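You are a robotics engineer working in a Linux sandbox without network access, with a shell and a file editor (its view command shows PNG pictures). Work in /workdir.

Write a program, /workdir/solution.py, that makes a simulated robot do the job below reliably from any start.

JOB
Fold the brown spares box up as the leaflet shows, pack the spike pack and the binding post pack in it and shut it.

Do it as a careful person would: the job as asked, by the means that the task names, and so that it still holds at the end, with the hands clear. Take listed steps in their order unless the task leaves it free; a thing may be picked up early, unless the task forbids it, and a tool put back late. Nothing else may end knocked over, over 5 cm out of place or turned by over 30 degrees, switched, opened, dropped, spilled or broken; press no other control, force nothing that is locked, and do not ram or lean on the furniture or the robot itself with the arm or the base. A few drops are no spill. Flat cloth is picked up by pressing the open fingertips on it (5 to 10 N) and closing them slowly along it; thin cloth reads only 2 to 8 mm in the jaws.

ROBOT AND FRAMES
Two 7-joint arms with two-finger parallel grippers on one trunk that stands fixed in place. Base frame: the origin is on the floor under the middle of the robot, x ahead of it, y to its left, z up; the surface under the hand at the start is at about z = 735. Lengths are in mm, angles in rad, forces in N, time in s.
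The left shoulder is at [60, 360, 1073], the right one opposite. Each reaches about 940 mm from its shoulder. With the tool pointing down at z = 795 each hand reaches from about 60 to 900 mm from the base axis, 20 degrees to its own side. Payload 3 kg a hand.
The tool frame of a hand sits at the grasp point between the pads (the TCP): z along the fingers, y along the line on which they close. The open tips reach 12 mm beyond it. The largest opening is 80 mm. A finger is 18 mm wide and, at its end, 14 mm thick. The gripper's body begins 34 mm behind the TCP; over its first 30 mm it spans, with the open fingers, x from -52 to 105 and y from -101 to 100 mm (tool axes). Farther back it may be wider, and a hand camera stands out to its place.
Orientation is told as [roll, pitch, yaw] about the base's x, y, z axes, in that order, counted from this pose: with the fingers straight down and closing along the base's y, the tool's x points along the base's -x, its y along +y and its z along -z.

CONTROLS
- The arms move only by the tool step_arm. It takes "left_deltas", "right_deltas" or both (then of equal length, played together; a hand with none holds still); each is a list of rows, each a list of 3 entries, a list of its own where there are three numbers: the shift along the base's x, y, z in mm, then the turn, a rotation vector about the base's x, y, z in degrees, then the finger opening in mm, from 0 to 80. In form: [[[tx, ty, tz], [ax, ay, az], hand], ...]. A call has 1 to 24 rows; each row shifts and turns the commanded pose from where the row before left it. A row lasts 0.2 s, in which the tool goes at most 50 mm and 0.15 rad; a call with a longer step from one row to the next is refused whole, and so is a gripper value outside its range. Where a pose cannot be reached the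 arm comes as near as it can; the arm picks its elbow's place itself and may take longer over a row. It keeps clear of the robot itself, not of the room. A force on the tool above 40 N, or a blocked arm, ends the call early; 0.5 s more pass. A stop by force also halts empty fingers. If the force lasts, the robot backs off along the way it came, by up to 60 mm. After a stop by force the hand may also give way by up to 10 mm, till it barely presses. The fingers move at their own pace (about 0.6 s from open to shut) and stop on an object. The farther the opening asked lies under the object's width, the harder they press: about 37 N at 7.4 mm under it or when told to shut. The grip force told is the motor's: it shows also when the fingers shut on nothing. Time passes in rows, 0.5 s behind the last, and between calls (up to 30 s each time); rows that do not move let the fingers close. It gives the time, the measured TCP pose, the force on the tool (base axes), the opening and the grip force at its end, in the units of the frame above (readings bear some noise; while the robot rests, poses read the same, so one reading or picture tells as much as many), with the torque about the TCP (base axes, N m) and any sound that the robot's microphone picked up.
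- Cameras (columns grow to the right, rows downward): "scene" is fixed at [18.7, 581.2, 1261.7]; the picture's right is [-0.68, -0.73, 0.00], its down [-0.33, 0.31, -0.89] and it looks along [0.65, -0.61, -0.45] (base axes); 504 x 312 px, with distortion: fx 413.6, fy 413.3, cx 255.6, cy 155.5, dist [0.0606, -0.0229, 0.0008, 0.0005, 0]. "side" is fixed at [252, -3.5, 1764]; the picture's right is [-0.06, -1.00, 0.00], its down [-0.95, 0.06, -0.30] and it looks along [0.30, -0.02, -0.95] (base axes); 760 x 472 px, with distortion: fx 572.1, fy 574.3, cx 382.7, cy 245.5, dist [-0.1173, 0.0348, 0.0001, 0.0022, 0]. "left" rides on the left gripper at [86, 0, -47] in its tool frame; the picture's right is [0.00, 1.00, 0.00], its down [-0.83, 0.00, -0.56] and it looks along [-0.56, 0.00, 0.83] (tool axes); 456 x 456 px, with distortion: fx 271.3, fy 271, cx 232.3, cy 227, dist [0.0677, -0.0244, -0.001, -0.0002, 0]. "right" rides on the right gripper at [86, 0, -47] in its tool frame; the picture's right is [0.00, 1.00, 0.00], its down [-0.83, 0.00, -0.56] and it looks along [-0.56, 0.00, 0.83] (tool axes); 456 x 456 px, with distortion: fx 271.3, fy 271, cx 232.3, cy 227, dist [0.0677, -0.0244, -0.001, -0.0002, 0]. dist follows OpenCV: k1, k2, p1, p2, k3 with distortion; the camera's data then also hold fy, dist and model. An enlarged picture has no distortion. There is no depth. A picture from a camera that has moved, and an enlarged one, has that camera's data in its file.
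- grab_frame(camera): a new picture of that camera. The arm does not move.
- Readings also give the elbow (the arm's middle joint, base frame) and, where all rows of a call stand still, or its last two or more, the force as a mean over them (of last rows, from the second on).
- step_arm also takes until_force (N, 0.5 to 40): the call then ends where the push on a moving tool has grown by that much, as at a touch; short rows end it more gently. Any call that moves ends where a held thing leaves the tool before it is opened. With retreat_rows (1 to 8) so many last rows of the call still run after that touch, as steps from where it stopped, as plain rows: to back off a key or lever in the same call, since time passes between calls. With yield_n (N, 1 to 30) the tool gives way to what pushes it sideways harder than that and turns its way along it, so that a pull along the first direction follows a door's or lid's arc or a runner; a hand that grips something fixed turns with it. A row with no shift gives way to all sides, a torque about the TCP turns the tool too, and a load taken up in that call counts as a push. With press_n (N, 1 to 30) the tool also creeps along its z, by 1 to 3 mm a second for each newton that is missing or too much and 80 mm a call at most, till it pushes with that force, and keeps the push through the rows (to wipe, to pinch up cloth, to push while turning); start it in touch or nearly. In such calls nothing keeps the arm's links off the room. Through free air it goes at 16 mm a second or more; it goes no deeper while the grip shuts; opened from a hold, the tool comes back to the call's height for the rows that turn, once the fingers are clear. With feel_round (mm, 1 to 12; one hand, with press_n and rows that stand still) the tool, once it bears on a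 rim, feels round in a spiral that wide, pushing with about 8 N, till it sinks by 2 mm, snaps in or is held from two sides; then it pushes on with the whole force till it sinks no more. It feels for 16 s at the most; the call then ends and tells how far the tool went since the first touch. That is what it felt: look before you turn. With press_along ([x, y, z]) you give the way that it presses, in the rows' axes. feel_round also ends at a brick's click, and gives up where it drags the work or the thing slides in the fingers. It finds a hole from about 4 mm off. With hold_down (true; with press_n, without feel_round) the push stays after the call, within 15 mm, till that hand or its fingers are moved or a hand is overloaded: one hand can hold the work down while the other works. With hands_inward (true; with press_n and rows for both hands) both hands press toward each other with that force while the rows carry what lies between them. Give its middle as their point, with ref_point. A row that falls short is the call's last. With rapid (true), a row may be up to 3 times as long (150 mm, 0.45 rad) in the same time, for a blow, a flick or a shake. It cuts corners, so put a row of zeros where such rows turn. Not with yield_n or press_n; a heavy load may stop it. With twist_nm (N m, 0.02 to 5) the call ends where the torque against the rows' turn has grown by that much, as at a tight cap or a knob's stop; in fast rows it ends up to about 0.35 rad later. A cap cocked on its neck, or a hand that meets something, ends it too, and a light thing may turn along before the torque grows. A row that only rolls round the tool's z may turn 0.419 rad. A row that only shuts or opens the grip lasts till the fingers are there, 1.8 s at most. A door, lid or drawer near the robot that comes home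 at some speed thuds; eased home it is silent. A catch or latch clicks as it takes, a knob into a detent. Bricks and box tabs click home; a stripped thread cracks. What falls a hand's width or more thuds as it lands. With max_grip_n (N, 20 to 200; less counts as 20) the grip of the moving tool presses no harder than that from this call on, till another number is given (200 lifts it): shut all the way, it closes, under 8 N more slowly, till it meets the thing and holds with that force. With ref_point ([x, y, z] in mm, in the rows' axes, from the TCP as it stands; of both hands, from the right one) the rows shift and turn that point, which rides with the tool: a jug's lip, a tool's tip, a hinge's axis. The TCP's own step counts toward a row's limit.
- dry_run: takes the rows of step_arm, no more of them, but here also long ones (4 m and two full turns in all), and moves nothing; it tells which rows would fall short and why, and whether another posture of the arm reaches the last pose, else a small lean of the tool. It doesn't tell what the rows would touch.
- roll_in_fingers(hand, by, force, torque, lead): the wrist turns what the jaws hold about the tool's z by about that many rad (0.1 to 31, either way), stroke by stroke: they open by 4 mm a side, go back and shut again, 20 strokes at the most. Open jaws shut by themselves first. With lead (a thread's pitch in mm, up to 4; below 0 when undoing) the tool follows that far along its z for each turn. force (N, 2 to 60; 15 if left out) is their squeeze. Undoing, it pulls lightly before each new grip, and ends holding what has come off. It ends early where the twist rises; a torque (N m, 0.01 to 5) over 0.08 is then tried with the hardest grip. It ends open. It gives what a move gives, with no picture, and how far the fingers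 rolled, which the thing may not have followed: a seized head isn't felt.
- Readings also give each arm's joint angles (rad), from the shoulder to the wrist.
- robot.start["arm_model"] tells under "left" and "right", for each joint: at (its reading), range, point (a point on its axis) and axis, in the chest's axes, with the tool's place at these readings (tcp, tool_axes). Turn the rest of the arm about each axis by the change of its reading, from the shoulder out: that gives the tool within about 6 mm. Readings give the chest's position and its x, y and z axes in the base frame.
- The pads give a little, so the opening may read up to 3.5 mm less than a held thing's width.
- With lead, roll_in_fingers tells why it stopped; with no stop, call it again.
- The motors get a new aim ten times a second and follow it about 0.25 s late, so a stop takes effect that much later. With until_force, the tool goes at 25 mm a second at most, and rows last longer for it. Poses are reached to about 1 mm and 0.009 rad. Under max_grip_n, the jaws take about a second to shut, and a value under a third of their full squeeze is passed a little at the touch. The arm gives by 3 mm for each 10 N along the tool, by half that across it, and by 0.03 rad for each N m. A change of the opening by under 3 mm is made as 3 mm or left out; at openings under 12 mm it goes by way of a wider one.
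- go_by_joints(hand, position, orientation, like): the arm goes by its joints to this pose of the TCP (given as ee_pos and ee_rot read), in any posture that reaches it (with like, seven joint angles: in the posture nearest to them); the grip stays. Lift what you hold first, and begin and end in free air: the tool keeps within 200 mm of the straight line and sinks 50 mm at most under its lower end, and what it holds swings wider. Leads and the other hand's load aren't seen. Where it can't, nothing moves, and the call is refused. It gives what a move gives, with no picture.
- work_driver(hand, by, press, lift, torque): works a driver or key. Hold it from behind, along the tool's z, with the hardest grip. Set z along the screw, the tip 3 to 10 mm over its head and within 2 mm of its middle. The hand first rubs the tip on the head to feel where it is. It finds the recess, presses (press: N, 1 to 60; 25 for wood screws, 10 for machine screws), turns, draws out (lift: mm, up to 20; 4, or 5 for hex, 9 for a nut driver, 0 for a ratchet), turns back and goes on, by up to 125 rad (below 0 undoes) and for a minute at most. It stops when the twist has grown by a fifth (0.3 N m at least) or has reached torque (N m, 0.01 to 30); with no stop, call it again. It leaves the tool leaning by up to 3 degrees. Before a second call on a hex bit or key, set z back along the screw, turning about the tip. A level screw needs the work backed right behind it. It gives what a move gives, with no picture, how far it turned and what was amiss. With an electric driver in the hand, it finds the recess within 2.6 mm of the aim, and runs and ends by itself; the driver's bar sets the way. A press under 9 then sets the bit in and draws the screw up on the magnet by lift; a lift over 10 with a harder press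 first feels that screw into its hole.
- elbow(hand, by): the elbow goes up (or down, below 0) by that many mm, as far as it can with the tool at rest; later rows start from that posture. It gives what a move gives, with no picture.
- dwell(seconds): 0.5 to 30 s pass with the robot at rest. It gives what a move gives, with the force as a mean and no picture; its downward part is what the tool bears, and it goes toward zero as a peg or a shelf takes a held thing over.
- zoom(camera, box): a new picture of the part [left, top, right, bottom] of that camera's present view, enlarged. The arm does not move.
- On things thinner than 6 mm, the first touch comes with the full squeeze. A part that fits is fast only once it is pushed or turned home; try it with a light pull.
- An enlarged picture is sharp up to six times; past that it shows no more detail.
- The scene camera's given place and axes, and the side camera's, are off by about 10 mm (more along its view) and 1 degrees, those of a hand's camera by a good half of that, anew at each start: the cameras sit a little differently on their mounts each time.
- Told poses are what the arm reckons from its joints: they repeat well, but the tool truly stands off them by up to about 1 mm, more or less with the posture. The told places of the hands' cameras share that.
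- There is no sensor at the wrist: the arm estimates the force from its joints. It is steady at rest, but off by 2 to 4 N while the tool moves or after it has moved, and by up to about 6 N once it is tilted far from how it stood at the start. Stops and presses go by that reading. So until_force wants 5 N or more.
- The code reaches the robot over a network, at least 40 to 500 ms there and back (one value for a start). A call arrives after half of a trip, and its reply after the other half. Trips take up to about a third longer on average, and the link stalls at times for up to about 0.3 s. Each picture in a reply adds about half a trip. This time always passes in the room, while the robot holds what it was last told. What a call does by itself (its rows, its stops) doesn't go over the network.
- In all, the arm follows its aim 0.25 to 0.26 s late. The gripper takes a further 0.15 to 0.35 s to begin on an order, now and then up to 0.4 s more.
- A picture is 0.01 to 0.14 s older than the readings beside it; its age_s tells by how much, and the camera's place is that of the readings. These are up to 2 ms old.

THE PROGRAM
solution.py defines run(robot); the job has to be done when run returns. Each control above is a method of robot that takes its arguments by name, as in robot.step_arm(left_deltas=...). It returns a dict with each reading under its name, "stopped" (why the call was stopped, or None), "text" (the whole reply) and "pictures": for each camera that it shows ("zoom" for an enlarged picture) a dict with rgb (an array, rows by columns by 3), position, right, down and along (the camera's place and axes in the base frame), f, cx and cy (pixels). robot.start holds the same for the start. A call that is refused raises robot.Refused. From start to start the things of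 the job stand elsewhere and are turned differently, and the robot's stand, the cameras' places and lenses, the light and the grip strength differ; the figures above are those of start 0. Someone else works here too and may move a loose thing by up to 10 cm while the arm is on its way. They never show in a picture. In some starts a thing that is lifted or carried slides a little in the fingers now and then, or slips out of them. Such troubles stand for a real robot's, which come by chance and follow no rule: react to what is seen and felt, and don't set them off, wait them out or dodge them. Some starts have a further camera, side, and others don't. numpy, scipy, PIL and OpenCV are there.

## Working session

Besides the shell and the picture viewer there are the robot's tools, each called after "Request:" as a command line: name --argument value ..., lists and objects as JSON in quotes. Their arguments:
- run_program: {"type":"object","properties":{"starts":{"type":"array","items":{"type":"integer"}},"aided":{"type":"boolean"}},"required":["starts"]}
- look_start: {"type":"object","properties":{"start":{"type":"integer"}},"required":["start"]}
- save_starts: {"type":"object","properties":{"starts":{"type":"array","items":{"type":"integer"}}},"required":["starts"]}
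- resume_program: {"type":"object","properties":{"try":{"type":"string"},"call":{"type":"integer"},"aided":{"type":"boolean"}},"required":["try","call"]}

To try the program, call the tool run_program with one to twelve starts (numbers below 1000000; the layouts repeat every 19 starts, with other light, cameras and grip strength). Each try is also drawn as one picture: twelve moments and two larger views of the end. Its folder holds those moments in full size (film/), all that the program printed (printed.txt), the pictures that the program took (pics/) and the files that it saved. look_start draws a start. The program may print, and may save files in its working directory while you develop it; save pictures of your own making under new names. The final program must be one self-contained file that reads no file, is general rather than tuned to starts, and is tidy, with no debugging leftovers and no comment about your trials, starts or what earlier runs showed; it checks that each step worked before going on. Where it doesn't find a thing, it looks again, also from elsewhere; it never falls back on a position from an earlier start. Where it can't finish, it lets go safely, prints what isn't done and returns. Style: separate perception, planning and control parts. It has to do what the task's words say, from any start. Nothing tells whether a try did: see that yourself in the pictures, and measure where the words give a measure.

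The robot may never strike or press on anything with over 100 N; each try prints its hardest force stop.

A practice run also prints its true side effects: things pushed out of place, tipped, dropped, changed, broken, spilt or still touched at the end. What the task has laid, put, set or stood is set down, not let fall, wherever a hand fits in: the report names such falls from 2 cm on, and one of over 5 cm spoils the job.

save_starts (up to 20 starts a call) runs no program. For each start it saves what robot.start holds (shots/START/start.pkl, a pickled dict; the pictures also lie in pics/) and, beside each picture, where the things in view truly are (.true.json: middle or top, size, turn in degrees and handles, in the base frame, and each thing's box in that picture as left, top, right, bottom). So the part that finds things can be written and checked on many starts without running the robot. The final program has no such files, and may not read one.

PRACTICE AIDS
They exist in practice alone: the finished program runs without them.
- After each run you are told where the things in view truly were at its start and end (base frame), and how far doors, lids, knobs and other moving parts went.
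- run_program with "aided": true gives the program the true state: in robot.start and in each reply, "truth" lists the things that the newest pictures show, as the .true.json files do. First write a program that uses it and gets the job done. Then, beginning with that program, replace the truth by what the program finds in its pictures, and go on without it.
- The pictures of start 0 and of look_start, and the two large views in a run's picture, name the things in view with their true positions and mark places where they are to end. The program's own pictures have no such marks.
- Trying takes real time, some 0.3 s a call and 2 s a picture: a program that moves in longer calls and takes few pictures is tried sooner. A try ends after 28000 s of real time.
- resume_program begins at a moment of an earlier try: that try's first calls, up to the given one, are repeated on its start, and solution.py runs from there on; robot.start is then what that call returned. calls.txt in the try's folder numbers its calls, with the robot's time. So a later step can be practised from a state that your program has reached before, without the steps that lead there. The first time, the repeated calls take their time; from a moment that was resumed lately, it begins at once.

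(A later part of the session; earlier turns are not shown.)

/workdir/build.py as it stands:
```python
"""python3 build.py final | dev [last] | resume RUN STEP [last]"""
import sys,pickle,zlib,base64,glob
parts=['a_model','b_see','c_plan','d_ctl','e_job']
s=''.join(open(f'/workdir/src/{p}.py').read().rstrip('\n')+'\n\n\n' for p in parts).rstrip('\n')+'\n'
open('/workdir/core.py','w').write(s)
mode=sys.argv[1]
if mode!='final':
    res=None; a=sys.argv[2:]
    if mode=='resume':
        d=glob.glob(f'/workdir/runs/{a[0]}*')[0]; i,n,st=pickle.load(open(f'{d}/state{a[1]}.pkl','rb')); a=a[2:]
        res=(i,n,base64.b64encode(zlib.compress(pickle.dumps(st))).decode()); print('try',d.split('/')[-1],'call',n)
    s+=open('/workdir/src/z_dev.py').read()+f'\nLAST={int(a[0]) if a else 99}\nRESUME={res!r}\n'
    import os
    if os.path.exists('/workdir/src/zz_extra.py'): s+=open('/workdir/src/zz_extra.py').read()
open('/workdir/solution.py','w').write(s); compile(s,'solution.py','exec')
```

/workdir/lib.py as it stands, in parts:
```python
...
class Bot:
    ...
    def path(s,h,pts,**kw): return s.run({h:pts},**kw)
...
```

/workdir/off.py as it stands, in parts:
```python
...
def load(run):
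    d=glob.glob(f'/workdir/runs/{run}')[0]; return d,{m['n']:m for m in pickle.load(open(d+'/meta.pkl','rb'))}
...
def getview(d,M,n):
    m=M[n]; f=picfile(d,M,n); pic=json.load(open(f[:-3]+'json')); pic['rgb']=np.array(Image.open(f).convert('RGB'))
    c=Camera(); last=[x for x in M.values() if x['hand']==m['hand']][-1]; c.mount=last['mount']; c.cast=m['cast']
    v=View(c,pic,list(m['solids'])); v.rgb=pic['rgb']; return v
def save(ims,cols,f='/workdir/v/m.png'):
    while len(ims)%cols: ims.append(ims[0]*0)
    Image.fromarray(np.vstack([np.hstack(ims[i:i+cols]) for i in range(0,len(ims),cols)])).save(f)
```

```bash
cd /workdir && cat src/e_job.py
```

```text
# ======================================================================== the job

GOOD_FIT = 0.5
TRIES = 4


def angles(name, low, high, step=4.0):
    return [{name: angle} for angle in np.arange(low, high + 0.1, step)]


class Job:
    """The steps of the job. Each looks before it acts, checks what came of it and tries again if need be."""

    def __init__(self, robot):
        self.arms = Arms(robot)
        self.cameras = {hand: Camera() for hand in HANDS}
        self.box = BoxEstimate()
        self.bench = None
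        self.packs = {}
        self.holding = {}

    def steps(self):
        return [('find the blank', self.survey),
                ('lay the blank square', self.lay_out),
                ('fold the sides up', self.fold_sides),
                ('fold the ears in', self.fold_ears),
                ('roll the front wall over and lock its tabs', self.lock_front),
                ('crease the flap', self.crease_flap),
                ('crease the wings', self.crease_wings),
                ('raise the back wall', self.raise_back),
                ('pack the two packs', self.pack_all),
                ('shut the lid', self.shut)]

    # ---------------------------------------------------------------- looking and holding

    def view(self, hand):
        return View(self.cameras[hand], self.arms.picture(hand), list(self.arms.solids(hand)))

    def do(self, hand, strokes):
        self.arms.follow(hand, self.box.place, strokes)

    def look(self, hands, *choices):
        """Update the box from the cameras of these hands, as they stand; each choice lists angles to pick from."""
        views = [self.view(hand) for hand in hands]
        for options in choices:
            self.box.choose(views, options)
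        place, folds = self.box.place, dict(self.box.folds)
        if self.box.fit(views) >= GOOD_FIT:
            return views
        self.box.place, self.box.folds = place, dict(folds)
        self.box.search(views, place.yaw + np.arange(-40, 41, 4))
        if self.box.fit(views, (24, 14, 7, 4, 3)) >= GOOD_FIT:
            return views
        self.box.place, self.box.folds = place, folds
        raise Trouble('the box is not where and how it was expected')

    def overlook(self, *choices):
        """Look from above with each hand that is free."""
        free = [hand for hand in HANDS if hand not in self.holding]
        for hand in free:
            self.arms.rise(hand, 110)
        self.arms.fly(self.box.place, {hand: LOOKOUT[hand] for hand in free})
        return self.look(free, *choices)

    def approach(self, hand, pose):
        """Hover at a pose in the box's frame and look again, till the box is found where it was expected."""
        for _ in range(TRIES):
            place = self.box.place
            self.do(hand, [flight(pose)])
            self.look([hand])
            if math.dist(place[:2], self.box.place[:2]) < 12 and abs(place.yaw - self.box.place.yaw) < 5:
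                return
        raise Trouble('the box does not stay in its place')

    def hold(self, hold):
        if self.holding.get(hold.hand) == hold:
            return
        self.let_go(hold.hand)
        self.arms.rise(hold.hand, 90)
        self.approach(hold.hand, hold_pose(hold, 100))
        self.do(hold.hand, [flight(hold_pose(hold, 8), step=25)])
        self.holding[hold.hand] = hold
        self.arms.bear_down(hold.hand, self.box.place, hold_pose(hold, 0), hold.force)

    def let_go(self, *hands):
        for hand in hands:
            if self.holding.pop(hand, None) is not None or self.arms.aim[hand].grip < 30:
                self.arms.follow(hand, BASE, [gripping(max(self.arms.aim[hand].grip, self.arms.opening(hand) + 24), 4)])
                self.arms.rise(hand, 90)

    def back_off(self):
        self.let_go(*HANDS)
        for hand in HANDS:
            self.arms.rise(hand, 110)

    def repeat(self, what, is_done, action, check):
        """Act and check till it is done. After trouble both hands let go, and the check says how things stand."""
        for _ in range(TRIES):
            if is_done():
                return
            try:
                action()
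                check()
            except Trouble as trouble:
                print(f'{what}: {trouble}')
                self.back_off()
                check()
        if not is_done():
            raise Trouble(f'{what}: no success in {TRIES} tries')

    # ---------------------------------------------------------------- finding and laying out

    def survey(self):
        for points in SURVEY_POINTS:
            self.arms.fly(BASE, {hand: tool(point, DOWN, 80) for hand, point in zip(HANDS, points)})
            wide = [self.view(hand) for hand in HANDS]
            self.box.search(wide, range(-90, 91, 4))
            if self.box.fit(wide) < 0.3:
                continue
            close = []
            for poses in CALIBRATION_POSES:
                self.arms.fly(self.box.place, dict(zip(HANDS, poses)))
                close += [self.view(hand) for hand in HANDS]
            if self.box.fit(wide + close, cameras=list(self.cameras.values())) > 0.72:
                self.bench = Bench(wide + close, list(panel_solids(self.box.place, self.box.folds)))
                self.note_packs(wide + close)
                return
        raise Trouble('the blank was not found')

    def tray_place(self):
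        return work_place(self.box.place, self.bench.edge, TRAY_REACHES)

    def lid_place(self):
        return work_place(self.tray_place(), self.bench.edge, LID_REACHES)

    def lies_at(self, goal, slack=6.0):
        place = self.box.place
        return abs(place.x - goal.x) < slack and abs(place.y - goal.y) < 2 * slack and abs(place.yaw) < slack / 2

    def lay_out(self):
        for _ in range(2 * TRIES):
            try:
                goal = self.tray_place()
                needed = room_needed(self.box.place, goal, self.lid_place())
                in_the_way = [name for name in PACK_SIZE if self.is_in_the_way(name, needed)]
                if in_the_way:
                    self.park(max(in_the_way, key=lambda name: self.packs[name].y), needed)
                elif self.lies_at(goal):
                    return
                else:
                    self.slide(goal)
            except Trouble as trouble:
                print(f'laying out: {trouble}')
                self.back_off()
            self.note_packs(self.overlook())
        if not self.lies_at(self.tray_place(), 14):
            raise Trouble('the blank could not be brought within reach')

    def slide(self, goal):
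        """Drag the blank under the fingertips of both hands; it lags behind them by about a quarter."""
        self.arms.fly(self.box.place, slide_poses(110))
        before = self.box.place
        self.look(HANDS)
        place = self.box.place
        if math.dist(before[:2], place[:2]) > 12:
            return
        self.arms.fly(place, slide_poses(30))
        self.arms.fly(place, slide_poses(10))
        self.arms.move({hand: [place.carry(pose)] for hand, pose in slide_poses(-1).items()}, 3)
        places = [place.toward(goal, share) for share in np.linspace(0, 1.25, 7)[1:]]
        self.arms.move({hand: [p.carry(pose) for p in places] for hand, pose in slide_poses(-1).items()}, 2.2, 2)
        self.box.place = goal
        self.arms.fly(places[-1], slide_poses(60))

    # ---------------------------------------------------------------- the packs

    def is_in_box(self, place):
        return gap_to((SIDE_X, BACK_Y, FRONT_Y), self.box.place.from_base(place.origin)[None]) < 0

    def see_pack(self, view, name):
        found = find_pack(view, name)
        if found and self.is_in_box(found[0]):
            found = find_pack(view, name, CARD)
        if found and found[1] < 3.5 + 900 / np.linalg.norm(view.pose()[0] - found[0].origin) ** 1.2 \
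                and found[0].x > self.bench.edge and stretch('left', found[0]) < REACH + 130:
            return found
        return None

    def note_packs(self, views):
        for name in PACK_SIZE:
            found = [item for view in views if (item := self.see_pack(view, name))]
            if found:
                self.packs[name] = facing_robot(min(found, key=lambda item: item[1])[0])

    def search_pack(self, name):
        self.packs.pop(name, None)
        self.arms.rise('left', 200)
        for x, y in ((420, 190), (560, 260), (560, 60), (330, 280), (330, 40), (680, 200)):
            self.arms.fly(BASE, {'left': tool((x, y, 260), DOWN, 80)})
            self.note_packs([self.view('left')])
            if name in self.packs:
                return
        raise Trouble(f'the {name} was not found')

    def is_in_the_way(self, name, needed):
        if name not in self.packs:
            self.search_pack(name)
        place = self.packs[name]
        return room_left(pack_rim(name, place), needed) < 0 or stretch('left', place) > REACH

    def park(self, name, needed):
        others = [place for other, place in self.packs.items() if other != name]
        spot = parking_place(name, self.packs[name], needed, self.bench, others, self.tray_place().x + 130)
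        lean = self.pick(name)
        self.put(name, spot, lean, 0.0, 45.0)

    def pick(self, name):
        """Take a pack across its width; tell the hand's lean in the pack's frame."""
        width = PACK_SIZE[name][1]
        self.arms.rise('left', 100)
        heights = [110, 50]
        for _ in range(2 * TRIES):
            if name not in self.packs:
                self.search_pack(name)
            place = self.packs[name]
            low = 70 if self.is_in_box(place) else 50
            self.arms.fly(BASE, {'left': pack_pose(place, max(heights[0], low), width + 26)})
            found = self.see_pack(self.view('left'), name)
            if found is None:
                del self.packs[name]
            else:
                self.packs[name] = found[0]._replace(yaw=place.yaw + wrap(found[0].yaw - place.yaw, 180))
            if found is None or math.dist(found[0][:2], place[:2]) > 12:
                heights = [110, 50]
                self.arms.rise('left', 100)
            elif not (heights := heights[1:]):
                break
        else:
            raise Trouble(f'the {name} was not seen from close by')
        place = self.packs[name]
        floor = CARD if self.is_in_box(place) else 0.0
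        self.arms.follow('left', BASE, [flight(pack_pose(place, 34), step=15),
                                        Stroke([pack_pose(place, floor + 10)], 5, guard=14), gripping(0, rest=5)])
        self.check_grasp(name)
        return place.axes.T @ pack_lean(place) @ place.axes

    def check_grasp(self, name):
        if abs(self.arms.opening('left') - PACK_SIZE[name][1]) > 7:
            raise Trouble(f'the {name} is not in the fingers')

    def put(self, name, spot, lean, floor, height):
        """Carry the held pack at this height and set it down."""
        def at(level, grip=None):
            return pack_pose(spot, level, grip, spot.axes @ lean @ spot.axes.T)

        self.arms.rise('left', height)
        self.check_grasp(name)
        self.arms.follow('left', BASE, [flight(at(height), step=25)])
        self.check_grasp(name)
        self.packs[name] = spot
        self.arms.follow('left', BASE, [flight(at(floor + 24), step=15), Stroke([at(floor + 9.5)], 4),
                                        gripping(PACK_SIZE[name][1] + 9, rest=3), flight(at(110), step=25)])

    def is_packed(self, name):
        if name not in self.packs:
            return False
        return np.all(np.abs(self.box.place.from_base(pack_rim(name, self.packs[name]))[:, :2] - (0, -6)) < (80, 74))

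    def pack_all(self):
        for name, spot in PACK_SPOT.items():
            def stow():
                lean = self.pick(name)
                place = self.box.place
                self.put(name, Place(*place.to_base(vec(spot.x, spot.y, 0))[:2], place.yaw + spot.yaw), lean, CARD, 85.0)

            def check():
                self.packs.pop(name, None)
                self.do('left', [flight(tool((0, 40, 150), outward('left'), 80))])
                self.note_packs(self.look(['left']))

            self.repeat(f'packing the {name}', lambda: self.is_packed(name), stow, check)

    # ---------------------------------------------------------------- the tray

    def bend_and_fold(self, name, crease, behind, first_angles, top, opening):
        """Start a flat panel if need be, then fold it over."""
        self.arms.rise('right', 100)
        self.approach('right', crease.hover(100))
        if self.box.folds[name] < 8:
            self.do('right', plan_first_bend(crease, behind, first_angles))
            self.box.expect(name, 0.35 * first_angles[-1], 8)
            self.do('right', [flight(crease.hover())])
            self.look(['right'])
            if self.box.folds[name] < 6:
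                return
        strokes = plan_fold(crease, self.box.folds[name], top, opening)
        self.do('right', strokes)
        self.box.expect(name, min(0.57 * top, 95), 5)

    def fold_sides(self):
        for sx in (1, -1):
            name, ears, top = side_name(sx), [ear_name(sx, sy) for sy in (1, -1)], [167]

            def fold():
                self.hold(INNER_WALL_HOLD)
                if self.box.folds[name] > 70:
                    top[0] += 6
                self.bend_and_fold(name, side_crease(sx), 11, (10, 20, 31, 42), top[0], 80)

            def check():
                for crease in [name] + ears:
                    self.box.doubt[crease] = 5
                self.overlook([{name: a, **dict.fromkeys(ears, -20 if a > 80 else 0)} for a in range(0, 112, 4)],
                              *[angles(ear, -60, 10, 7) for ear in ears])

            self.repeat(f'folding the {name}', lambda: self.box.folds[name] > 85, fold, check)

    def fold_ears(self):
        for hand, sy, hold in (('right', -1, INNER_WALL_HOLD), ('left', 1, EARS_HOLD)):
            for sx in (1, -1):
                name = ear_name(sx, sy)

                def fold():
                    self.hold(hold)
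                    self.let_go(hand)
                    self.arms.rise(hand, 80)
                    self.approach(hand, ear_pose(hand, sx, sy, -18, 32, 64, 110))
                    self.do(hand, plan_ear(hand, sx, sy))
                    self.box.expect(name, 86, 2)

                def check():
                    self.overlook([{name: a} for a in (86, -40, -20, 0, 20)])

                self.repeat(f'folding the {name}', lambda: self.box.folds[name] > 70, fold, check)

    def grip_side(self):
        if self.holding.get('right') == 'side':
            return
        self.let_go('right')
        self.arms.rise('right', 90)
        self.approach('right', side_grip_pose(-95, 110, 44))
        self.holding['right'] = 'side'
        self.do('right', plan_side_grip())
        if not 1.0 < self.arms.opening('right') < 9:
            raise Trouble('the side is not in the fingers')

    def expect_front(self, wall, top, inner, doubt):
        for name, angle in (('front wall', wall), ('wall top', top), ('inner wall', inner)):
            self.box.expect(name, angle, doubt)

    def lock_front(self):
        def roll():
            self.grip_side()
            self.arms.rise('left', 100)
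            self.approach('left', tool((0, 170, 110), DOWN, 66))
            if self.box.folds['front wall'] < 30:
                self.do('left', plan_first_bend(INNER_WALL_CREASE, 14, (12, 24, 36)))
                self.expect_front(1, 1, 4, 3)
                self.do('left', plan_front_wall())
                self.expect_front(51, 33, 6, 8)
                self.look(['left'])
            self.holding['left'] = 'front wall'
            self.arms.clicks = 0
            self.do('left', plan_roll_over() + plan_tab_slide())
            if self.arms.opening('left') > 12:
                raise Trouble('the inner wall did not close up to the front wall')
            self.do('left', [Stroke([wall_pinch(height)], 2, rest=3) for height in (11, 8, 5, 2, -1)])
            if self.arms.clicks < 2:
                raise Trouble('the tabs did not click home')
            self.expect_front(90, 88, 92, 0)

        def check():
            if 'left' not in self.holding:
                names = ('front wall', 'wall top', 'inner wall')
                self.overlook([dict(zip(names, a)) for a in ((0, 0, 0), (25, 15, 5), (51, 33, 6), (52, 57, 45),
                                                             (90, 88, 92))])

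        self.repeat('locking the front wall', lambda: self.box.folds['front wall'] > 80, roll, check)

    # ---------------------------------------------------------------- the lid

    def grip_front(self):
        if self.holding.get('left') == 'front wall':
            return
        self.let_go('left')
        self.arms.rise('left', 100)
        self.approach('left', wall_pinch(110)._replace(grip=44))
        self.holding['left'] = 'front wall'
        self.do('left', [flight(wall_pinch(62), step=25)._replace(poses=[wall_pinch(62)._replace(grip=44)]),
                         Stroke([wall_pinch(14)._replace(grip=44)], 8, guard=14), gripping(0, rest=5),
                         Stroke([wall_pinch(2)], 3, rest=2)])
        if not 5 < self.arms.opening('left') < 13:
            raise Trouble('the front wall is not in the fingers')

    def draw_tray(self):
        """Draw the tray by its front wall to where the left hand reaches the back wall."""
        self.grip_front()
        self.let_go('right')
        for _ in range(TRIES):
            self.overlook()
            place, goal = self.box.place, work_place(self.box.place, self.bench.edge, LID_REACHES)
            if self.lies_at(goal):
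                break
            aim = self.arms.aim['left']
            held = Pose(place.from_base(aim.position), place.axes.T @ aim.axes)
            self.arms.move({'left': [goal.carry(held), Pose(), Pose()]}, 6, 1)
            self.box.place = goal

    def crease_flap(self):
        def fold():
            self.draw_tray()
            self.bend_and_fold('flap', FLAP_CREASE, 14, (10, 20, 30, 36), 100, 50)

        def check():
            self.box.doubt['flap'] = 5
            self.arms.rise('right', 110)
            self.do('right', [flight(FLAP_CREASE.hover(130))])
            self.look(['right'], angles('flap', 0, 100))

        self.repeat('creasing the flap', lambda: self.box.folds['flap'] > 46, fold, check)

    def crease_wings(self):
        for sx in (-1, 1):
            name, top = wing_name(sx), [168]

            def fold():
                self.arms.rise('right', 100)
                self.do('right', [flight(tool((0, -280, 120), outward('right', 4)))])
                self.hold(WINGS_HOLD)
                if self.box.folds[name] > 70:
                    top[0] += 6
                self.bend_and_fold(name, wing_crease(sx), 14, (10, 20, 30, 36), top[0], 50)

            def check():
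                self.box.doubt[name] = 5
                self.arms.rise('right', 110)
                self.do('right', [flight(tool((0, -310, 150), outward('right', 4), 80))])
                self.look(['right'], angles(name, 0, 120))

            self.repeat(f'creasing the {name}', lambda: self.box.folds[name] > 86, fold, check)

    def hold_wall_top(self, lean):
        if self.holding.get('left') == 'wall top':
            return
        self.let_go('left')
        self.arms.rise('left', 100)
        self.approach('left', wall_top_pose(130, 0))
        self.holding['left'] = 'wall top'
        self.do('left', plan_wall_top_hold(lean))

    def look_at_lid(self):
        self.let_go('left')
        self.do('left', [flight(LID_LOOKOUT)])
        for name in ('back wall', 'lid', 'flap'):
            self.box.doubt[name] = 5
        self.look(['left'], [{'back wall': wall, 'lid': lid} for wall, lid in LID_STATES], angles('flap', 40, 90, 10))

    def raise_back(self):
        def lift():
            self.hold_wall_top(25)
            self.do('right', plan_lid_lift(75))
            self.do('right', [flight(tool((0, -370, 160), outward('right', 25)))])

        self.repeat('raising the back wall', lambda: self.box.folds['back wall'] > 10, lift, self.look_at_lid)

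    def shut(self):
        def close():
            self.hold_wall_top(30)
            self.do('right', plan_lid_raise())
            self.holding.pop('left')
            self.do('left', [flight(wall_top_pose(85, 30)), flight(flap_push(150, 170, 15))])
            self.box.expect('back wall', 90, 2)
            self.box.expect('lid', 34, 5)
            self.look(['left'])
            self.do('right', plan_lid_lowering())
            self.box.expect('back wall', 87, 3)
            self.box.expect('lid', 71, 5)
            self.look(['left'])
            for hand, strokes in plan_tucking():
                self.do(hand, strokes)

        self.repeat('shutting the lid', lambda: self.box.folds['lid'] > 85, close, self.look_at_lid)


def run(robot):
    job = Job(robot)
    steps = job.steps()
    for number, (_, step) in enumerate(steps):
        try:
            step()
        except (Trouble, robot.Refused) as trouble:
            print(f'Stopped: {trouble}. Not done: ' + '; '.join(name for name, _ in steps[number:]))
            break
    else:
        print('The box is folded up, packed and shut.')
    job.back_off()
```

```bash
cd /workdir && cat src/b_see.py; cat sh.py off.py
```

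```text
# ======================================================================== perception

CARD_TONE = 0.40
MAP_CELL = 4.0
MAP_X = np.arange(200.0, 1000.0, MAP_CELL)
MAP_Y = np.arange(-720.0, 620.0, MAP_CELL)


def hand_solids(opening, with_camera):
    """Boxes that cover a hand and its wrist, in the tool frame."""
    half = opening / 2
    solids = [cuboid((-33, 33), (-103, 103), (-115, -33)), cuboid((-54, -24), (-22, 22), (-80, -41)),
              cuboid((-62, 62), (-62, 62), (-330, -115))]
    for sign in (1, -1):
        solids += [cuboid((-12, 12), (sign * (half - 2), sign * (half + 18)), (-8, TIP + 2)),
                   cuboid((-13, 13), (sign * (half - 2), sign * (half + 30)), (-35, -8))]
    return solids + ([cuboid((30, 108), (-24, 24), (-115, -31))] if with_camera else [])


class Camera:
    """What is learned about a hand camera: the error of its mount and the colour that grey has in it."""

    def __init__(self):
        self.mount = np.zeros(6)
        self.cast = None


class View:
    """One picture of a hand camera, freed of distortion and split into colours."""

    def __init__(self, camera, picture, robot_solids):
        self.camera = camera
        self.focal = vec(picture['f'], picture.get('fy', picture['f']))
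        self.centre = vec(picture['cx'], picture['cy'])
        self.told_position = np.asarray(picture['position'], float)
        self.told_axes = np.column_stack([picture['right'], picture['down'], picture['along']])
        self.shape = picture['rgb'].shape[:2]
        matrix = vec((self.focal[0], 0, self.centre[0]), (0, self.focal[1], self.centre[1]), (0, 0, 1))
        maps = cv2.initUndistortRectifyMap(matrix, np.asarray(picture.get('dist', np.zeros(5)), float), None,
                                           matrix, self.shape[::-1], cv2.CV_32FC1)
        rgb = cv2.remap(picture['rgb'].astype(np.float32), *maps, cv2.INTER_LINEAR)
        inside = (maps[0] > 1) & (maps[0] < self.shape[1] - 2) & (maps[1] > 1) & (maps[1] < self.shape[0] - 2)
        self.clear = inside & ~self.draw(robot_solids)
        self.classify(rgb)

    def classify(self, rgb):
        logs = np.log(cv2.GaussianBlur(rgb, (0, 0), 0.7) + 4)
        tones = logs[..., :1] - logs[..., 1:]
        if self.camera.cast is None:
            self.camera.cast = self.find_cast(tones[self.clear & (rgb[..., 1] > 50)])
        redness, tone = np.moveaxis(tones - self.camera.cast, 2, 0)
        self.warmth = rgb[..., 0] - rgb[..., 2] * math.exp(self.camera.cast[1])
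        self.card = (tone > CARD_TONE) & (redness < 0.6 * tone + 0.1)
        self.bench = (np.abs(tone) < 0.15) & (np.abs(redness) < 0.1) & self.clear
        self.pack = {'binding post pack': (redness > 0.6) & (redness > 0.75 * tone) & self.clear,
                     'spike pack': (redness < -0.35) & (tone < -0.3) & self.clear}

    @staticmethod
    def find_cast(tones):
        """The bench is the least warm of the large plain areas."""
        plain = tones[np.abs(tones[:, 1]) < 0.3]
        cool = plain[np.abs(plain[:, 1] - np.percentile(plain[:, 1], 25)) < 0.07]
        return np.median(cool, axis=0)

    def pose(self, mount=None):
        mount = self.camera.mount if mount is None else mount
        return (self.told_position + self.told_axes @ mount[:3],
                self.told_axes @ cv2.Rodrigues(np.radians(mount[3:]))[0])

    def local(self, points, mount=None):
        position, axes = self.pose(mount)
        return (points - position) @ axes

    def pixels(self, local):
        return self.centre + self.focal * local[..., :2] / np.maximum(local[..., 2:], 1.0)

    def project(self, points, mount=None):
        return self.pixels(self.local(points, mount))

    def on_level(self, pixels, z):
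        """Where the rays through these pixels meet a level plane."""
        position, axes = self.pose()
        rays = np.column_stack([(pixels - self.centre) / self.focal, np.ones(len(pixels))]) @ axes.T
        return position + rays * ((z - position[2]) / np.minimum(rays[:, 2:], -1e-3))

    def draw(self, solids, near=8.0):
        """The pixels that these convex solids cover."""
        mask = np.zeros(self.shape, np.uint8)
        for solid in solids:
            local = self.local(solid)
            front, behind = local[local[:, 2] > near], local[local[:, 2] <= near]
            if len(front) == 0:
                continue
            cuts = [a + (b - a) * (near - a[2]) / (b[2] - a[2]) for a in front for b in behind]
            pixels = self.pixels(np.vstack([front] + cuts))
            cv2.fillConvexPoly(mask, cv2.convexHull(np.round(pixels * 16).astype(np.int32)), 1, shift=4)
        return mask > 0

    @staticmethod
    def sample(image, pixels):
        pixels = pixels.astype(np.float32)
        return cv2.remap(image.astype(np.float32), pixels[..., 0], pixels[..., 1], cv2.INTER_LINEAR)

    def from_above(self, mask):
        """A mask laid onto the map of the bench; rows go along x."""
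        cells = np.stack(np.meshgrid(MAP_X, MAP_Y, [BENCH_Z], indexing='ij'), axis=-1)[:, :, 0]
        local = self.local(cells)
        return (self.sample(mask, self.pixels(local)) > 0.5) & (local[..., 2] > 20)


Matches = namedtuple('Matches', 'view which normal pixel expected')


def match_outline(view, place, folds, reach):
    """Find the edge of the card near each point of the outline that the model shows in this view."""
    which = np.arange(len(RIM_POINT))
    axes, shifts = rim_frames(place, folds, which)
    points = turned(axes, RIM_POINT) + shifts
    sight = view.pose()[0] - points
    cut, face = turned(axes, RIM_CUT), turned(axes, RIM_FACE)
    local = view.local(points)
    pixel = view.pixels(local)
    tangent = view.project(points + turned(axes, RIM_ALONG)) - pixel
    length = np.linalg.norm(tangent, axis=1) + 1e-9
    normal = np.column_stack([tangent[:, 1], -tangent[:, 0]]) / length[:, None]
    normal *= np.sign(np.sum(normal * (view.project(points + cut + face) - pixel), axis=1))[:, None]
    on_outline = (np.sum(sight * cut, axis=1) > 0) != (np.sum(sight * face, axis=1) > 0)
    keep = on_outline & (local[:, 2] > 30) & (length > 0.25) & np.all((pixel > 4) & (pixel < view.shape[0] - 5), axis=1)
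    which, pixel, normal = which[keep], pixel[keep], normal[keep]
    if len(which) == 0:
        return Matches(view, which, normal, pixel, 0)

    def profile(image, steps):
        return view.sample(image, pixel[:, None] + normal[:, None] * np.asarray(steps, float)[:, None])

    covered = view.draw(panel_solids(place, folds))
    keep = ((profile(covered, (2, 3, 4, 5)).max(axis=1) < 0.5) & (profile(covered, (-3, -2)).min(axis=1) > 0.5)
            & (profile(view.clear, (-4, 0, 4)).min(axis=1) > 0.9))
    steps = np.arange(-reach - 3, reach + 4)
    card, warmth, clear = (profile(image, steps) for image in (view.card, view.warmth, view.clear))
    at = np.arange(3, len(steps) - 3)
    is_edge = ((card[:, at - 2] > 0.5) & (card[:, at - 3] > 0.5) & (card[:, at + 2] < 0.5) & (card[:, at + 3] < 0.5)
               & (clear[:, at + 3] > 0.9))
    drop = np.where(is_edge, warmth[:, at - 1] - warmth[:, at + 1], 0) / (1 + (steps[at] / (1.5 * reach)) ** 2)
    best = at[drop.argmax(axis=1)]
    window = np.take_along_axis(warmth, best[:, None] + np.arange(-3, 4), axis=1)
    inner, outer = window[:, :2].mean(axis=1), window[:, -2:].mean(axis=1)
    share = np.clip((window[:, 2:5] - outer[:, None]) / np.maximum(inner - outer, 1)[:, None], -0.1, 1.1)
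    offset = steps[best] + share.sum(axis=1) - 1.5
    found = keep & (drop.max(axis=1) > 0) & (inner - outer > 6)
    return Matches(view, which[found], normal[found], (pixel + normal * offset[:, None])[found], int(keep.sum()))


class BoxEstimate:
    """The place of the box and the angles of its creases, kept up to date from pictures."""

    def __init__(self):
        self.place = None
        self.folds = dict.fromkeys(CREASES, 0.0)
        self.doubt = dict.fromkeys(CREASES, 0.0)

    def expect(self, name, angle, doubt=3.0):
        self.folds[name], self.doubt[name] = angle, doubt

    def fit(self, views, reaches=(14, 7, 4, 3), cameras=()):
        """Fit the place, the folded creases and the mounts of these cameras to the outline; tell the share that fits."""
        loose = [name for name in CREASES if self.doubt[name] > 0]
        prior = vec(*self.place, *[self.folds[name] for name in loose], *[0] * 6 * len(cameras))
        spread = vec(30, 30, 10, *[self.doubt[name] for name in loose], *(6, 6, 8, 0.8, 0.8, 0.8) * len(cameras))
        state = np.concatenate([prior[:3 + len(loose)]] + [camera.mount for camera in cameras])

        def unpack(x):
            mounts = dict(zip(cameras, x[3 + len(loose):].reshape(-1, 6)))
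            return Place(*x[:3]), {**self.folds, **dict(zip(loose, x[3:]))}, mounts

        def misses(x):
            place, folds, mounts = unpack(x)
            return np.concatenate([np.sum(m.normal * (m.view.project(rim_points(place, folds, m.which),
                                                                     mounts.get(m.view.camera)) - m.pixel), axis=1)
                                   for m in matches])

        for reach in reaches:
            matches = [match_outline(view, *unpack(state)[:2], reach) for view in views]
            if sum(len(m.which) for m in matches) < 25:
                return 0.0
            for scale in (reach / 2, reach / 4, reach / 6):
                miss = misses(state)
                slopes = np.column_stack([(misses(state + 0.01 * e) - miss) / 0.01 for e in np.eye(len(state))])
                weighted = slopes.T / (1 + (miss / scale) ** 2)
                state = state - np.linalg.solve(weighted @ slopes + np.diag(spread ** -2.0),
                                                weighted @ miss + (state - prior) / spread ** 2)
            for camera, mount in unpack(state)[2].items():
                camera.mount = mount
        self.place, self.folds, _ = unpack(state)
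        return float(np.sum(np.abs(misses(state)) < 1.2) / max(sum(m.expected for m in matches), 60))

    def search(self, views, yaws):
        """Set the place to where the model's outline best covers the card seen anywhere on the bench."""
        card = np.any([view.from_above(view.card & view.clear) for view in views], axis=0)
        other = np.any([view.from_above(~view.card & view.clear) for view in views], axis=0)
        seen = np.where(other, -1, card).astype(np.float32)
        eye = np.mean([view.pose()[0] for view in views], axis=0)
        here = self.place or Place(eye[0], eye[1], 0)
        half, best = 105, -np.inf
        for yaw in yaws:
            shape = np.zeros((2 * half + 1,) * 2, np.uint8)
            for solid in panel_solids(here._replace(yaw=yaw), self.folds):
                shadow = eye + (solid - eye) * (eye[2] - BENCH_Z) / np.maximum(eye[2] - solid[:, 2:], 30)
                cells = (shadow - here.origin)[:, 1::-1] / MAP_CELL + half
                cv2.fillConvexPoly(shape, cv2.convexHull(np.round(cells).astype(np.int32)), 1)
            pattern = 2.0 * shape - cv2.dilate(shape, np.ones((13, 13), np.uint8))
            score = cv2.filter2D(seen, -1, pattern.astype(np.float32), borderType=cv2.BORDER_CONSTANT)
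            if score.max() > best:
                best = score.max()
                i, j = np.unravel_index(score.argmax(), score.shape)
                self.place = Place(MAP_X[i], MAP_Y[j], yaw)

    def mismatch(self, views, folds):
        """How many pixels disagree with the model at these crease angles."""
        solids = list(panel_solids(self.place, {**self.folds, **folds}))
        return sum(np.count_nonzero((view.draw(solids) != view.card) & view.clear) for view in views)

    def choose(self, views, options):
        """Take that set of crease angles which explains the pictures best."""
        self.folds.update(min(options, key=lambda folds: self.mismatch(views, folds)))


def find_pack(view, name, floor=0.0):
    """The place of a pack that lies flat, this high over the bench, and its miss in pixels; None if not seen."""
    length, width, height = PACK_SIZE[name]
    corners = cuboid((-length / 2, length / 2), (-width / 2, width / 2), (floor, floor + height))
    directions = vec(*[(cos(a), sin(a)) for a in range(0, 360, 10)]).T
    mask = cv2.morphologyEx(view.pack[name].astype(np.uint8), cv2.MORPH_OPEN, np.ones((2, 2), np.uint8), anchor=(0, 0))
    mask &= view.pack[name]
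    gap = int(view.focal[0] * 16 / (view.pose()[0][2] - BENCH_Z)) | 1
    count, labels = cv2.connectedComponents(cv2.dilate(mask, np.ones((gap, gap), np.uint8)))
    found = []
    for label in range(1, count):
        pixels = np.argwhere((labels == label) & (mask > 0))[:, ::-1].astype(float)
        if len(pixels) < 80:
            continue
        reach = (pixels @ directions).max(axis=0)
        x, y, _ = view.on_level(pixels.mean(axis=0, keepdims=True), BENCH_Z + floor + height)[0]

        def misses(place):
            return (view.project(Place(*place).to_base(corners)) @ directions).max(axis=0) - reach

        fit = min((least_squares(misses, (x, y, yaw), loss='soft_l1') for yaw in (0, 45, 90, 135)),
                  key=lambda result: result.cost)
        found.append((Place(*fit.x[:2], wrap(fit.x[2], 180)), float(np.mean(np.abs(fit.fun)))))
    return min(found, key=lambda item: item[1], default=None)


class Bench:
    """The front edge of the bench, and the things on it that are neither the box nor a pack."""

    def __init__(self, views, box_solids):
        bare = np.any([view.from_above(view.bench) for view in views], axis=0)
        seen = np.any([view.from_above(view.clear & ~view.card) for view in views], axis=0)
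        middle = np.abs(MAP_Y) < 400
        share = bare[:, middle].sum(axis=1) / np.maximum(seen[:, middle].sum(axis=1), 30)
        span = 12
        rises = [share[i:i + span].mean() - share[max(i - span, 0):i].mean() for i in range(1, len(share) - span)]
        self.edge = float(MAP_X[1 + int(np.argmax(rises))] - MAP_CELL / 2)
        covered = np.zeros_like(bare)
        for view in views:
            known = view.draw(box_solids) | np.any(list(view.pack.values()), axis=0)
            known = cv2.dilate(known.astype(np.uint8), np.ones((21, 21), np.uint8)) > 0
            covered |= view.from_above(view.clear & ~view.bench & ~known)
        things = covered & ~bare & (MAP_X > self.edge + 20)[:, None]
        things = cv2.morphologyEx(things.astype(np.uint8), cv2.MORPH_OPEN, np.ones((4, 4), np.uint8))
        self.distance = cv2.distanceTransform(1 - things, cv2.DIST_L2, 5) * MAP_CELL

    def room(self, points):
        """How far each of these points is from the nearest thing."""
        cells = np.round((points - (MAP_X[0], MAP_Y[0])) / MAP_CELL).astype(int)
        return self.distance[tuple(np.clip(cells, 0, np.array(self.distance.shape) - 1).T)]
import sys,re,glob
# python3 sh.py run from to [nolook]
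d=glob.glob(f'/workdir/runs/{sys.argv[1]}')[0]; a,b=int(sys.argv[2]),int(sys.argv[3]); keep=sys.argv[4].split(',') if len(sys.argv)>4 else None
n=0
for ln in open(d+'/log.txt'):
    m=re.match(r'\s*\[(\d+)\]',ln)
    if m: n=int(m.group(1))
    if a<=n<=b:
        ln=ln.strip()
        if keep is not None: ln=re.sub(r' (FS|NS|FF|NF|FB|NB|FW|WT|IW|BW|LID|FL|FWG|NWG)[=~]?-?\d+(/-?\d+)?',lambda m:m.group(0) if m.group(1) in keep else '',ln)
        print(ln.replace('the force on the tool passed its limit at','').replace('(the readings are from after the stop); the commanded pose is now the measured one','')[:170])
# offline access to a run's views
import pickle,glob,json,numpy as np,cv2
from PIL import Image
import core
from core import *
def load(run):
    d=glob.glob(f'/workdir/runs/{run}')[0]; return d,{m['n']:m for m in pickle.load(open(d+'/meta.pkl','rb'))}
def picfile(d,M,n):
    k=sorted(M).index(n); fs=sorted(f for f in glob.glob(d+'/pics/*_left.png')+glob.glob(d+'/pics/*_right.png') if not f.split('/')[-1].startswith('000'))
    fs.sort(key=lambda f:int(f.split('/')[-1].split('_')[0])); fs=fs[len(fs)-len(M):]
    return fs[k]
def getview(d,M,n):
    m=M[n]; f=picfile(d,M,n); pic=json.load(open(f[:-3]+'json')); pic['rgb']=np.array(Image.open(f).convert('RGB'))
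    c=Camera(); last=[x for x in M.values() if x['hand']==m['hand']][-1]; c.mount=last['mount']; c.cast=m['cast']
    v=View(c,pic,list(m['solids'])); v.rgb=pic['rgb']; return v
def save(ims,cols,f='/workdir/v/m.png'):
    while len(ims)%cols: ims.append(ims[0]*0)
    Image.fromarray(np.vstack([np.hstack(ims[i:i+cols]) for i in range(0,len(ims),cols)])).save(f)
```

```bash
cd /workdir && grep -h "pack " runs/064_start*/log.txt | cut -c1-150 | head -70; ls runs/064_start0 shots | head -60
```

```text
    pack 2 bindi [527. 225. -32.] miss 2.1 OK ([526.0, 225.0, 746.0], -35.0)
    pack 5 bindi [555. 203.  36.] miss 32.6 no ([526.0, 225.0, 746.0], -35.0)
    pack 2 spike [754. 238. -40.] miss 2.9 OK ([758.0, 241.0, 746.0], -59.0)
    pack 5 spike [765. 259.  24.] miss 17.5 no ([758.0, 241.0, 746.0], -59.0)
    pack 9 spike [758. 243. -77.] miss 4.1 no ([758.0, 241.0, 746.0], -59.0)
    pack 12 spike [758. 242. -79.] miss 3.1 OK ([758.0, 241.0, 746.0], -59.0)
    pack 26 spike [759. 243. -86.] miss 4.8 no ([758.0, 241.0, 746.0], -59.0)
==== 8 pack the two packs call 356
    pack 358 bindi [527. 225. -34.] miss 1.6 OK ([526.0, 225.0, 746.0], -35.0)
    pack 360 bindi [526. 225. -35.] miss 2.0 OK ([526.0, 225.0, 746.0], -35.0)
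    pack 371 bindi [621. -72. -75.] miss 20.8 no ([624.0, -37.0, 749.0], -90.0)
    pack 374 spike [753. 238. -41.] miss 2.8 OK ([758.0, 241.0, 746.0], -59.0)
    pack 376 spike [756. 240. -52.] miss 3.0 OK ([758.0, 241.0, 746.0], -59.0)
    pack 378 bindi [632. -33. -74.] miss 8.2 no ([624.0, -37.0, 749.0], -90.0)
    pack 378 spike [752. 234. -27.] miss 4.6 no ([758.0, 241.0, 746.0], -59.0)
    pack 380 spike [755. 241. -44.] miss 2.4 OK ([758.0, 241.0, 746.0], -59.0)
    pack 382 bindi [631. -39. -34.] miss 5.3 no ([624.0, -37.0, 749.0], -90.0)
    pack 382 spike [788. 214.  14.] miss 9.2 no ([758.0, 241.0, 746.0], -59.0)
    pack 384 spike [757. 241. -56.] miss 5.8 no ([758.0, 241.0, 746.0], -59.0)
PRINT packing the binding post pack: the binding post pack was not found
    pack 386 bindi [620. -72. -76.] miss 18.7 no ([624.0, -37.0, 749.0], -90.0)
    pack 389 spike [752. 238. -35.] miss 2.8 OK ([758.0, 241.0, 746.0], -59.0)
    pack 391 spike [757. 240. -52.] miss 3.1 OK ([758.0, 241.0, 746.0], -59.0)
    pack 393 spike [752. 234. -26.] miss 4.5 no ([758.0, 241.0, 746.0], -59.0)
    pack 395 spike [754. 240. -44.] miss 2.2 OK ([758.0, 241.0, 746.0], -59.0)
    pack 397 spike [787. 217.  14.] miss 9.4 no ([758.0, 241.0, 746.0], -59.0)
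    pack 399 spike [758. 241. -56.] miss 5.7 no ([758.0, 241.0, 746.0], -59.0)
PRINT packing the binding post pack: the binding post pack was not found
    pack 401 bindi [622. -76. -75.] miss 20.5 no ([624.0, -37.0, 749.0], -90.0)
    pack 404 spike [752. 238. -38.] miss 2.7 OK ([758.0, 241.0, 746.0], -59.0)
    pack 406 spike [756. 240. -52.] miss 3.0 OK ([758.0, 241.0, 746.0], -59.0)
    pack 408 bindi [650.  -4. -17.] miss 20.4 no ([624.0, -37.0, 749.0], -90.0)
    pack 408 spike [759. 241. -60.] miss 4.5 no ([758.0, 241.0, 746.0], -59.0)
    pack 410 spike [753. 241. -43.] miss 2.4 OK ([758.0, 241.0, 746.0], -59.0)
    pack 412 bindi [627. -42. -31.] miss 6.8 no ([624.0, -37.0, 749.0], -90.0)
    pack 412 spike [790. 214.  14.] miss 9.6 no ([758.0, 241.0, 746.0], -59.0)
    pack 414 spike [758. 241. -56.] miss 4.3 no ([758.0, 241.0, 746.0], -59.0)
PRINT packing the binding post pack: the binding post pack was not found
    pack 416 bindi [620. -82. -75.] miss 21.8 no ([624.0, -37.0, 749.0], -90.0)
PRINT FAILED in 8 pack the two packs: packing the binding post pack: no success in 4 tries
    pack 2 bindi [633. 112.   0.] miss 2.8 OK ([633.0, 112.0, 746.0], 3.0)
    pack 3 bindi [636. 103.  28.] miss 4.9 no ([633.0, 112.0, 746.0], 3.0)
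    pack 5 bindi [632. 113.   4.] miss 2.1 OK ([633.0, 112.0, 746.0], 3.0)
    pack 8 bindi [632.  69.   2.] miss 19.6 no ([633.0, 112.0, 746.0], 3.0)
    pack 9 bindi [637. 106.  63.] miss 4.5 no ([633.0, 112.0, 746.0], 3.0)
    pack 11 bindi [630.  66.   7.] miss 37.8 no ([633.0, 112.0, 746.0], 3.0)
    pack 12 bindi [636. 103.  60.] miss 4.5 no ([633.0, 112.0, 746.0], 3.0)
    pack 2 spike [845. 125.  38.] miss 1.7 OK ([844.0, 124.0, 746.0], 45.0)
    pack 5 spike [840. 135.  18.] miss 8.7 no ([844.0, 124.0, 746.0], 45.0)
    pack 8 spike [ 227. -597.   55.] miss 7.5 no ([844.0, 124.0, 746.0], 45.0)
    pack 9 spike [844. 130.  60.] miss 6.1 no ([844.0, 124.0, 746.0], 45.0)
    pack 11 spike [ 407. -362.   58.] miss 5.7 no ([844.0, 124.0, 746.0], 45.0)
    pack 12 spike [844. 126.  55.] miss 3.1 OK ([844.0, 124.0, 746.0], 45.0)
    pack 14 spike [844. 124.  44.] miss 2.1 OK ([844.0, 124.0, 746.0], 45.0)
    pack 16 spike [843. 124.  45.] miss 1.8 OK ([844.0, 124.0, 746.0], 45.0)
    pack 27 bindi [641.  72.   9.] miss 26.6 no ([633.0, 112.0, 746.0], 3.0)
    pack 28 bindi [637. 101.  60.] miss 4.5 no ([633.0, 112.0, 746.0], 3.0)
    pack 28 spike [761. 171.  48.] miss 3.2 OK ([759.0, 177.0, 746.0], 0.0)
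    pack 30 bindi [632. 113.   3.] miss 1.9 OK ([633.0, 112.0, 746.0], 3.0)
    pack 32 bindi [632. 113.   3.] miss 1.8 OK ([633.0, 112.0, 746.0], 3.0)
    pack 45 bindi [630. 163.  64.] miss 4.3 no ([627.0, 176.0, 746.0], 0.0)
    pack 45 spike [761. 170.  48.] miss 3.3 OK ([759.0, 177.0, 746.0], 0.0)
    pack 60 bindi [630. 166.  68.] miss 4.6 no ([627.0, 176.0, 746.0], 0.0)
    pack 59 spike [ 292. -333.   64.] miss 13.1 no ([759.0, 177.0, 746.0], 0.0)
    pack 60 spike [758. 171. -76.] miss 3.7 OK ([759.0, 177.0, 746.0], 0.0)
    pack 2 bindi [560.  37. -37.] miss 1.9 OK ([560.0, 37.0, 746.0], -38.0)
    pack 3 bindi [558.  29.  -3.] miss 5.2 no ([560.0, 37.0, 746.0], -38.0)
    pack 5 bindi [557.  17.  11.] miss 17.4 no ([560.0, 37.0, 746.0], -38.0)
    pack 9 bindi [559.  29.  40.] miss 4.5 no ([560.0, 37.0, 746.0], -38.0)
    pack 12 bindi [559.  32.  36.] miss 3.4 OK ([560.0, 37.0, 746.0], -38.0)
runs/064_start0:
calls.txt
film
film.png
log.txt
meta.pkl
pics
printed.txt
solution.py
state1.pkl
state2.pkl
state3.pkl
state4.pkl
state5.pkl
state6.pkl
state7.pkl
state8.pkl

shots:
0
1
10
11
12
13
14
15
16
17
18
2
3
4
5
6
7
8
9
```

```bash
cd /workdir && python3 build.py dev >/dev/null && cat > /tmp/p1.py <<'E'
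import sys; sys.path.insert(0,'/workdir')
from off import *
ims=[]
for run,ns in (('064_start0',(358,360,371,374)),('064_start1',(14,16,30,28))):
    d,M=load(run)
    for n in ns:
        v=getview(d,M,n); im=v.rgb.copy()
        ims.append(im)
save(ims,4)
E
python3 /tmp/p1.py
```

```text
(no output)
```

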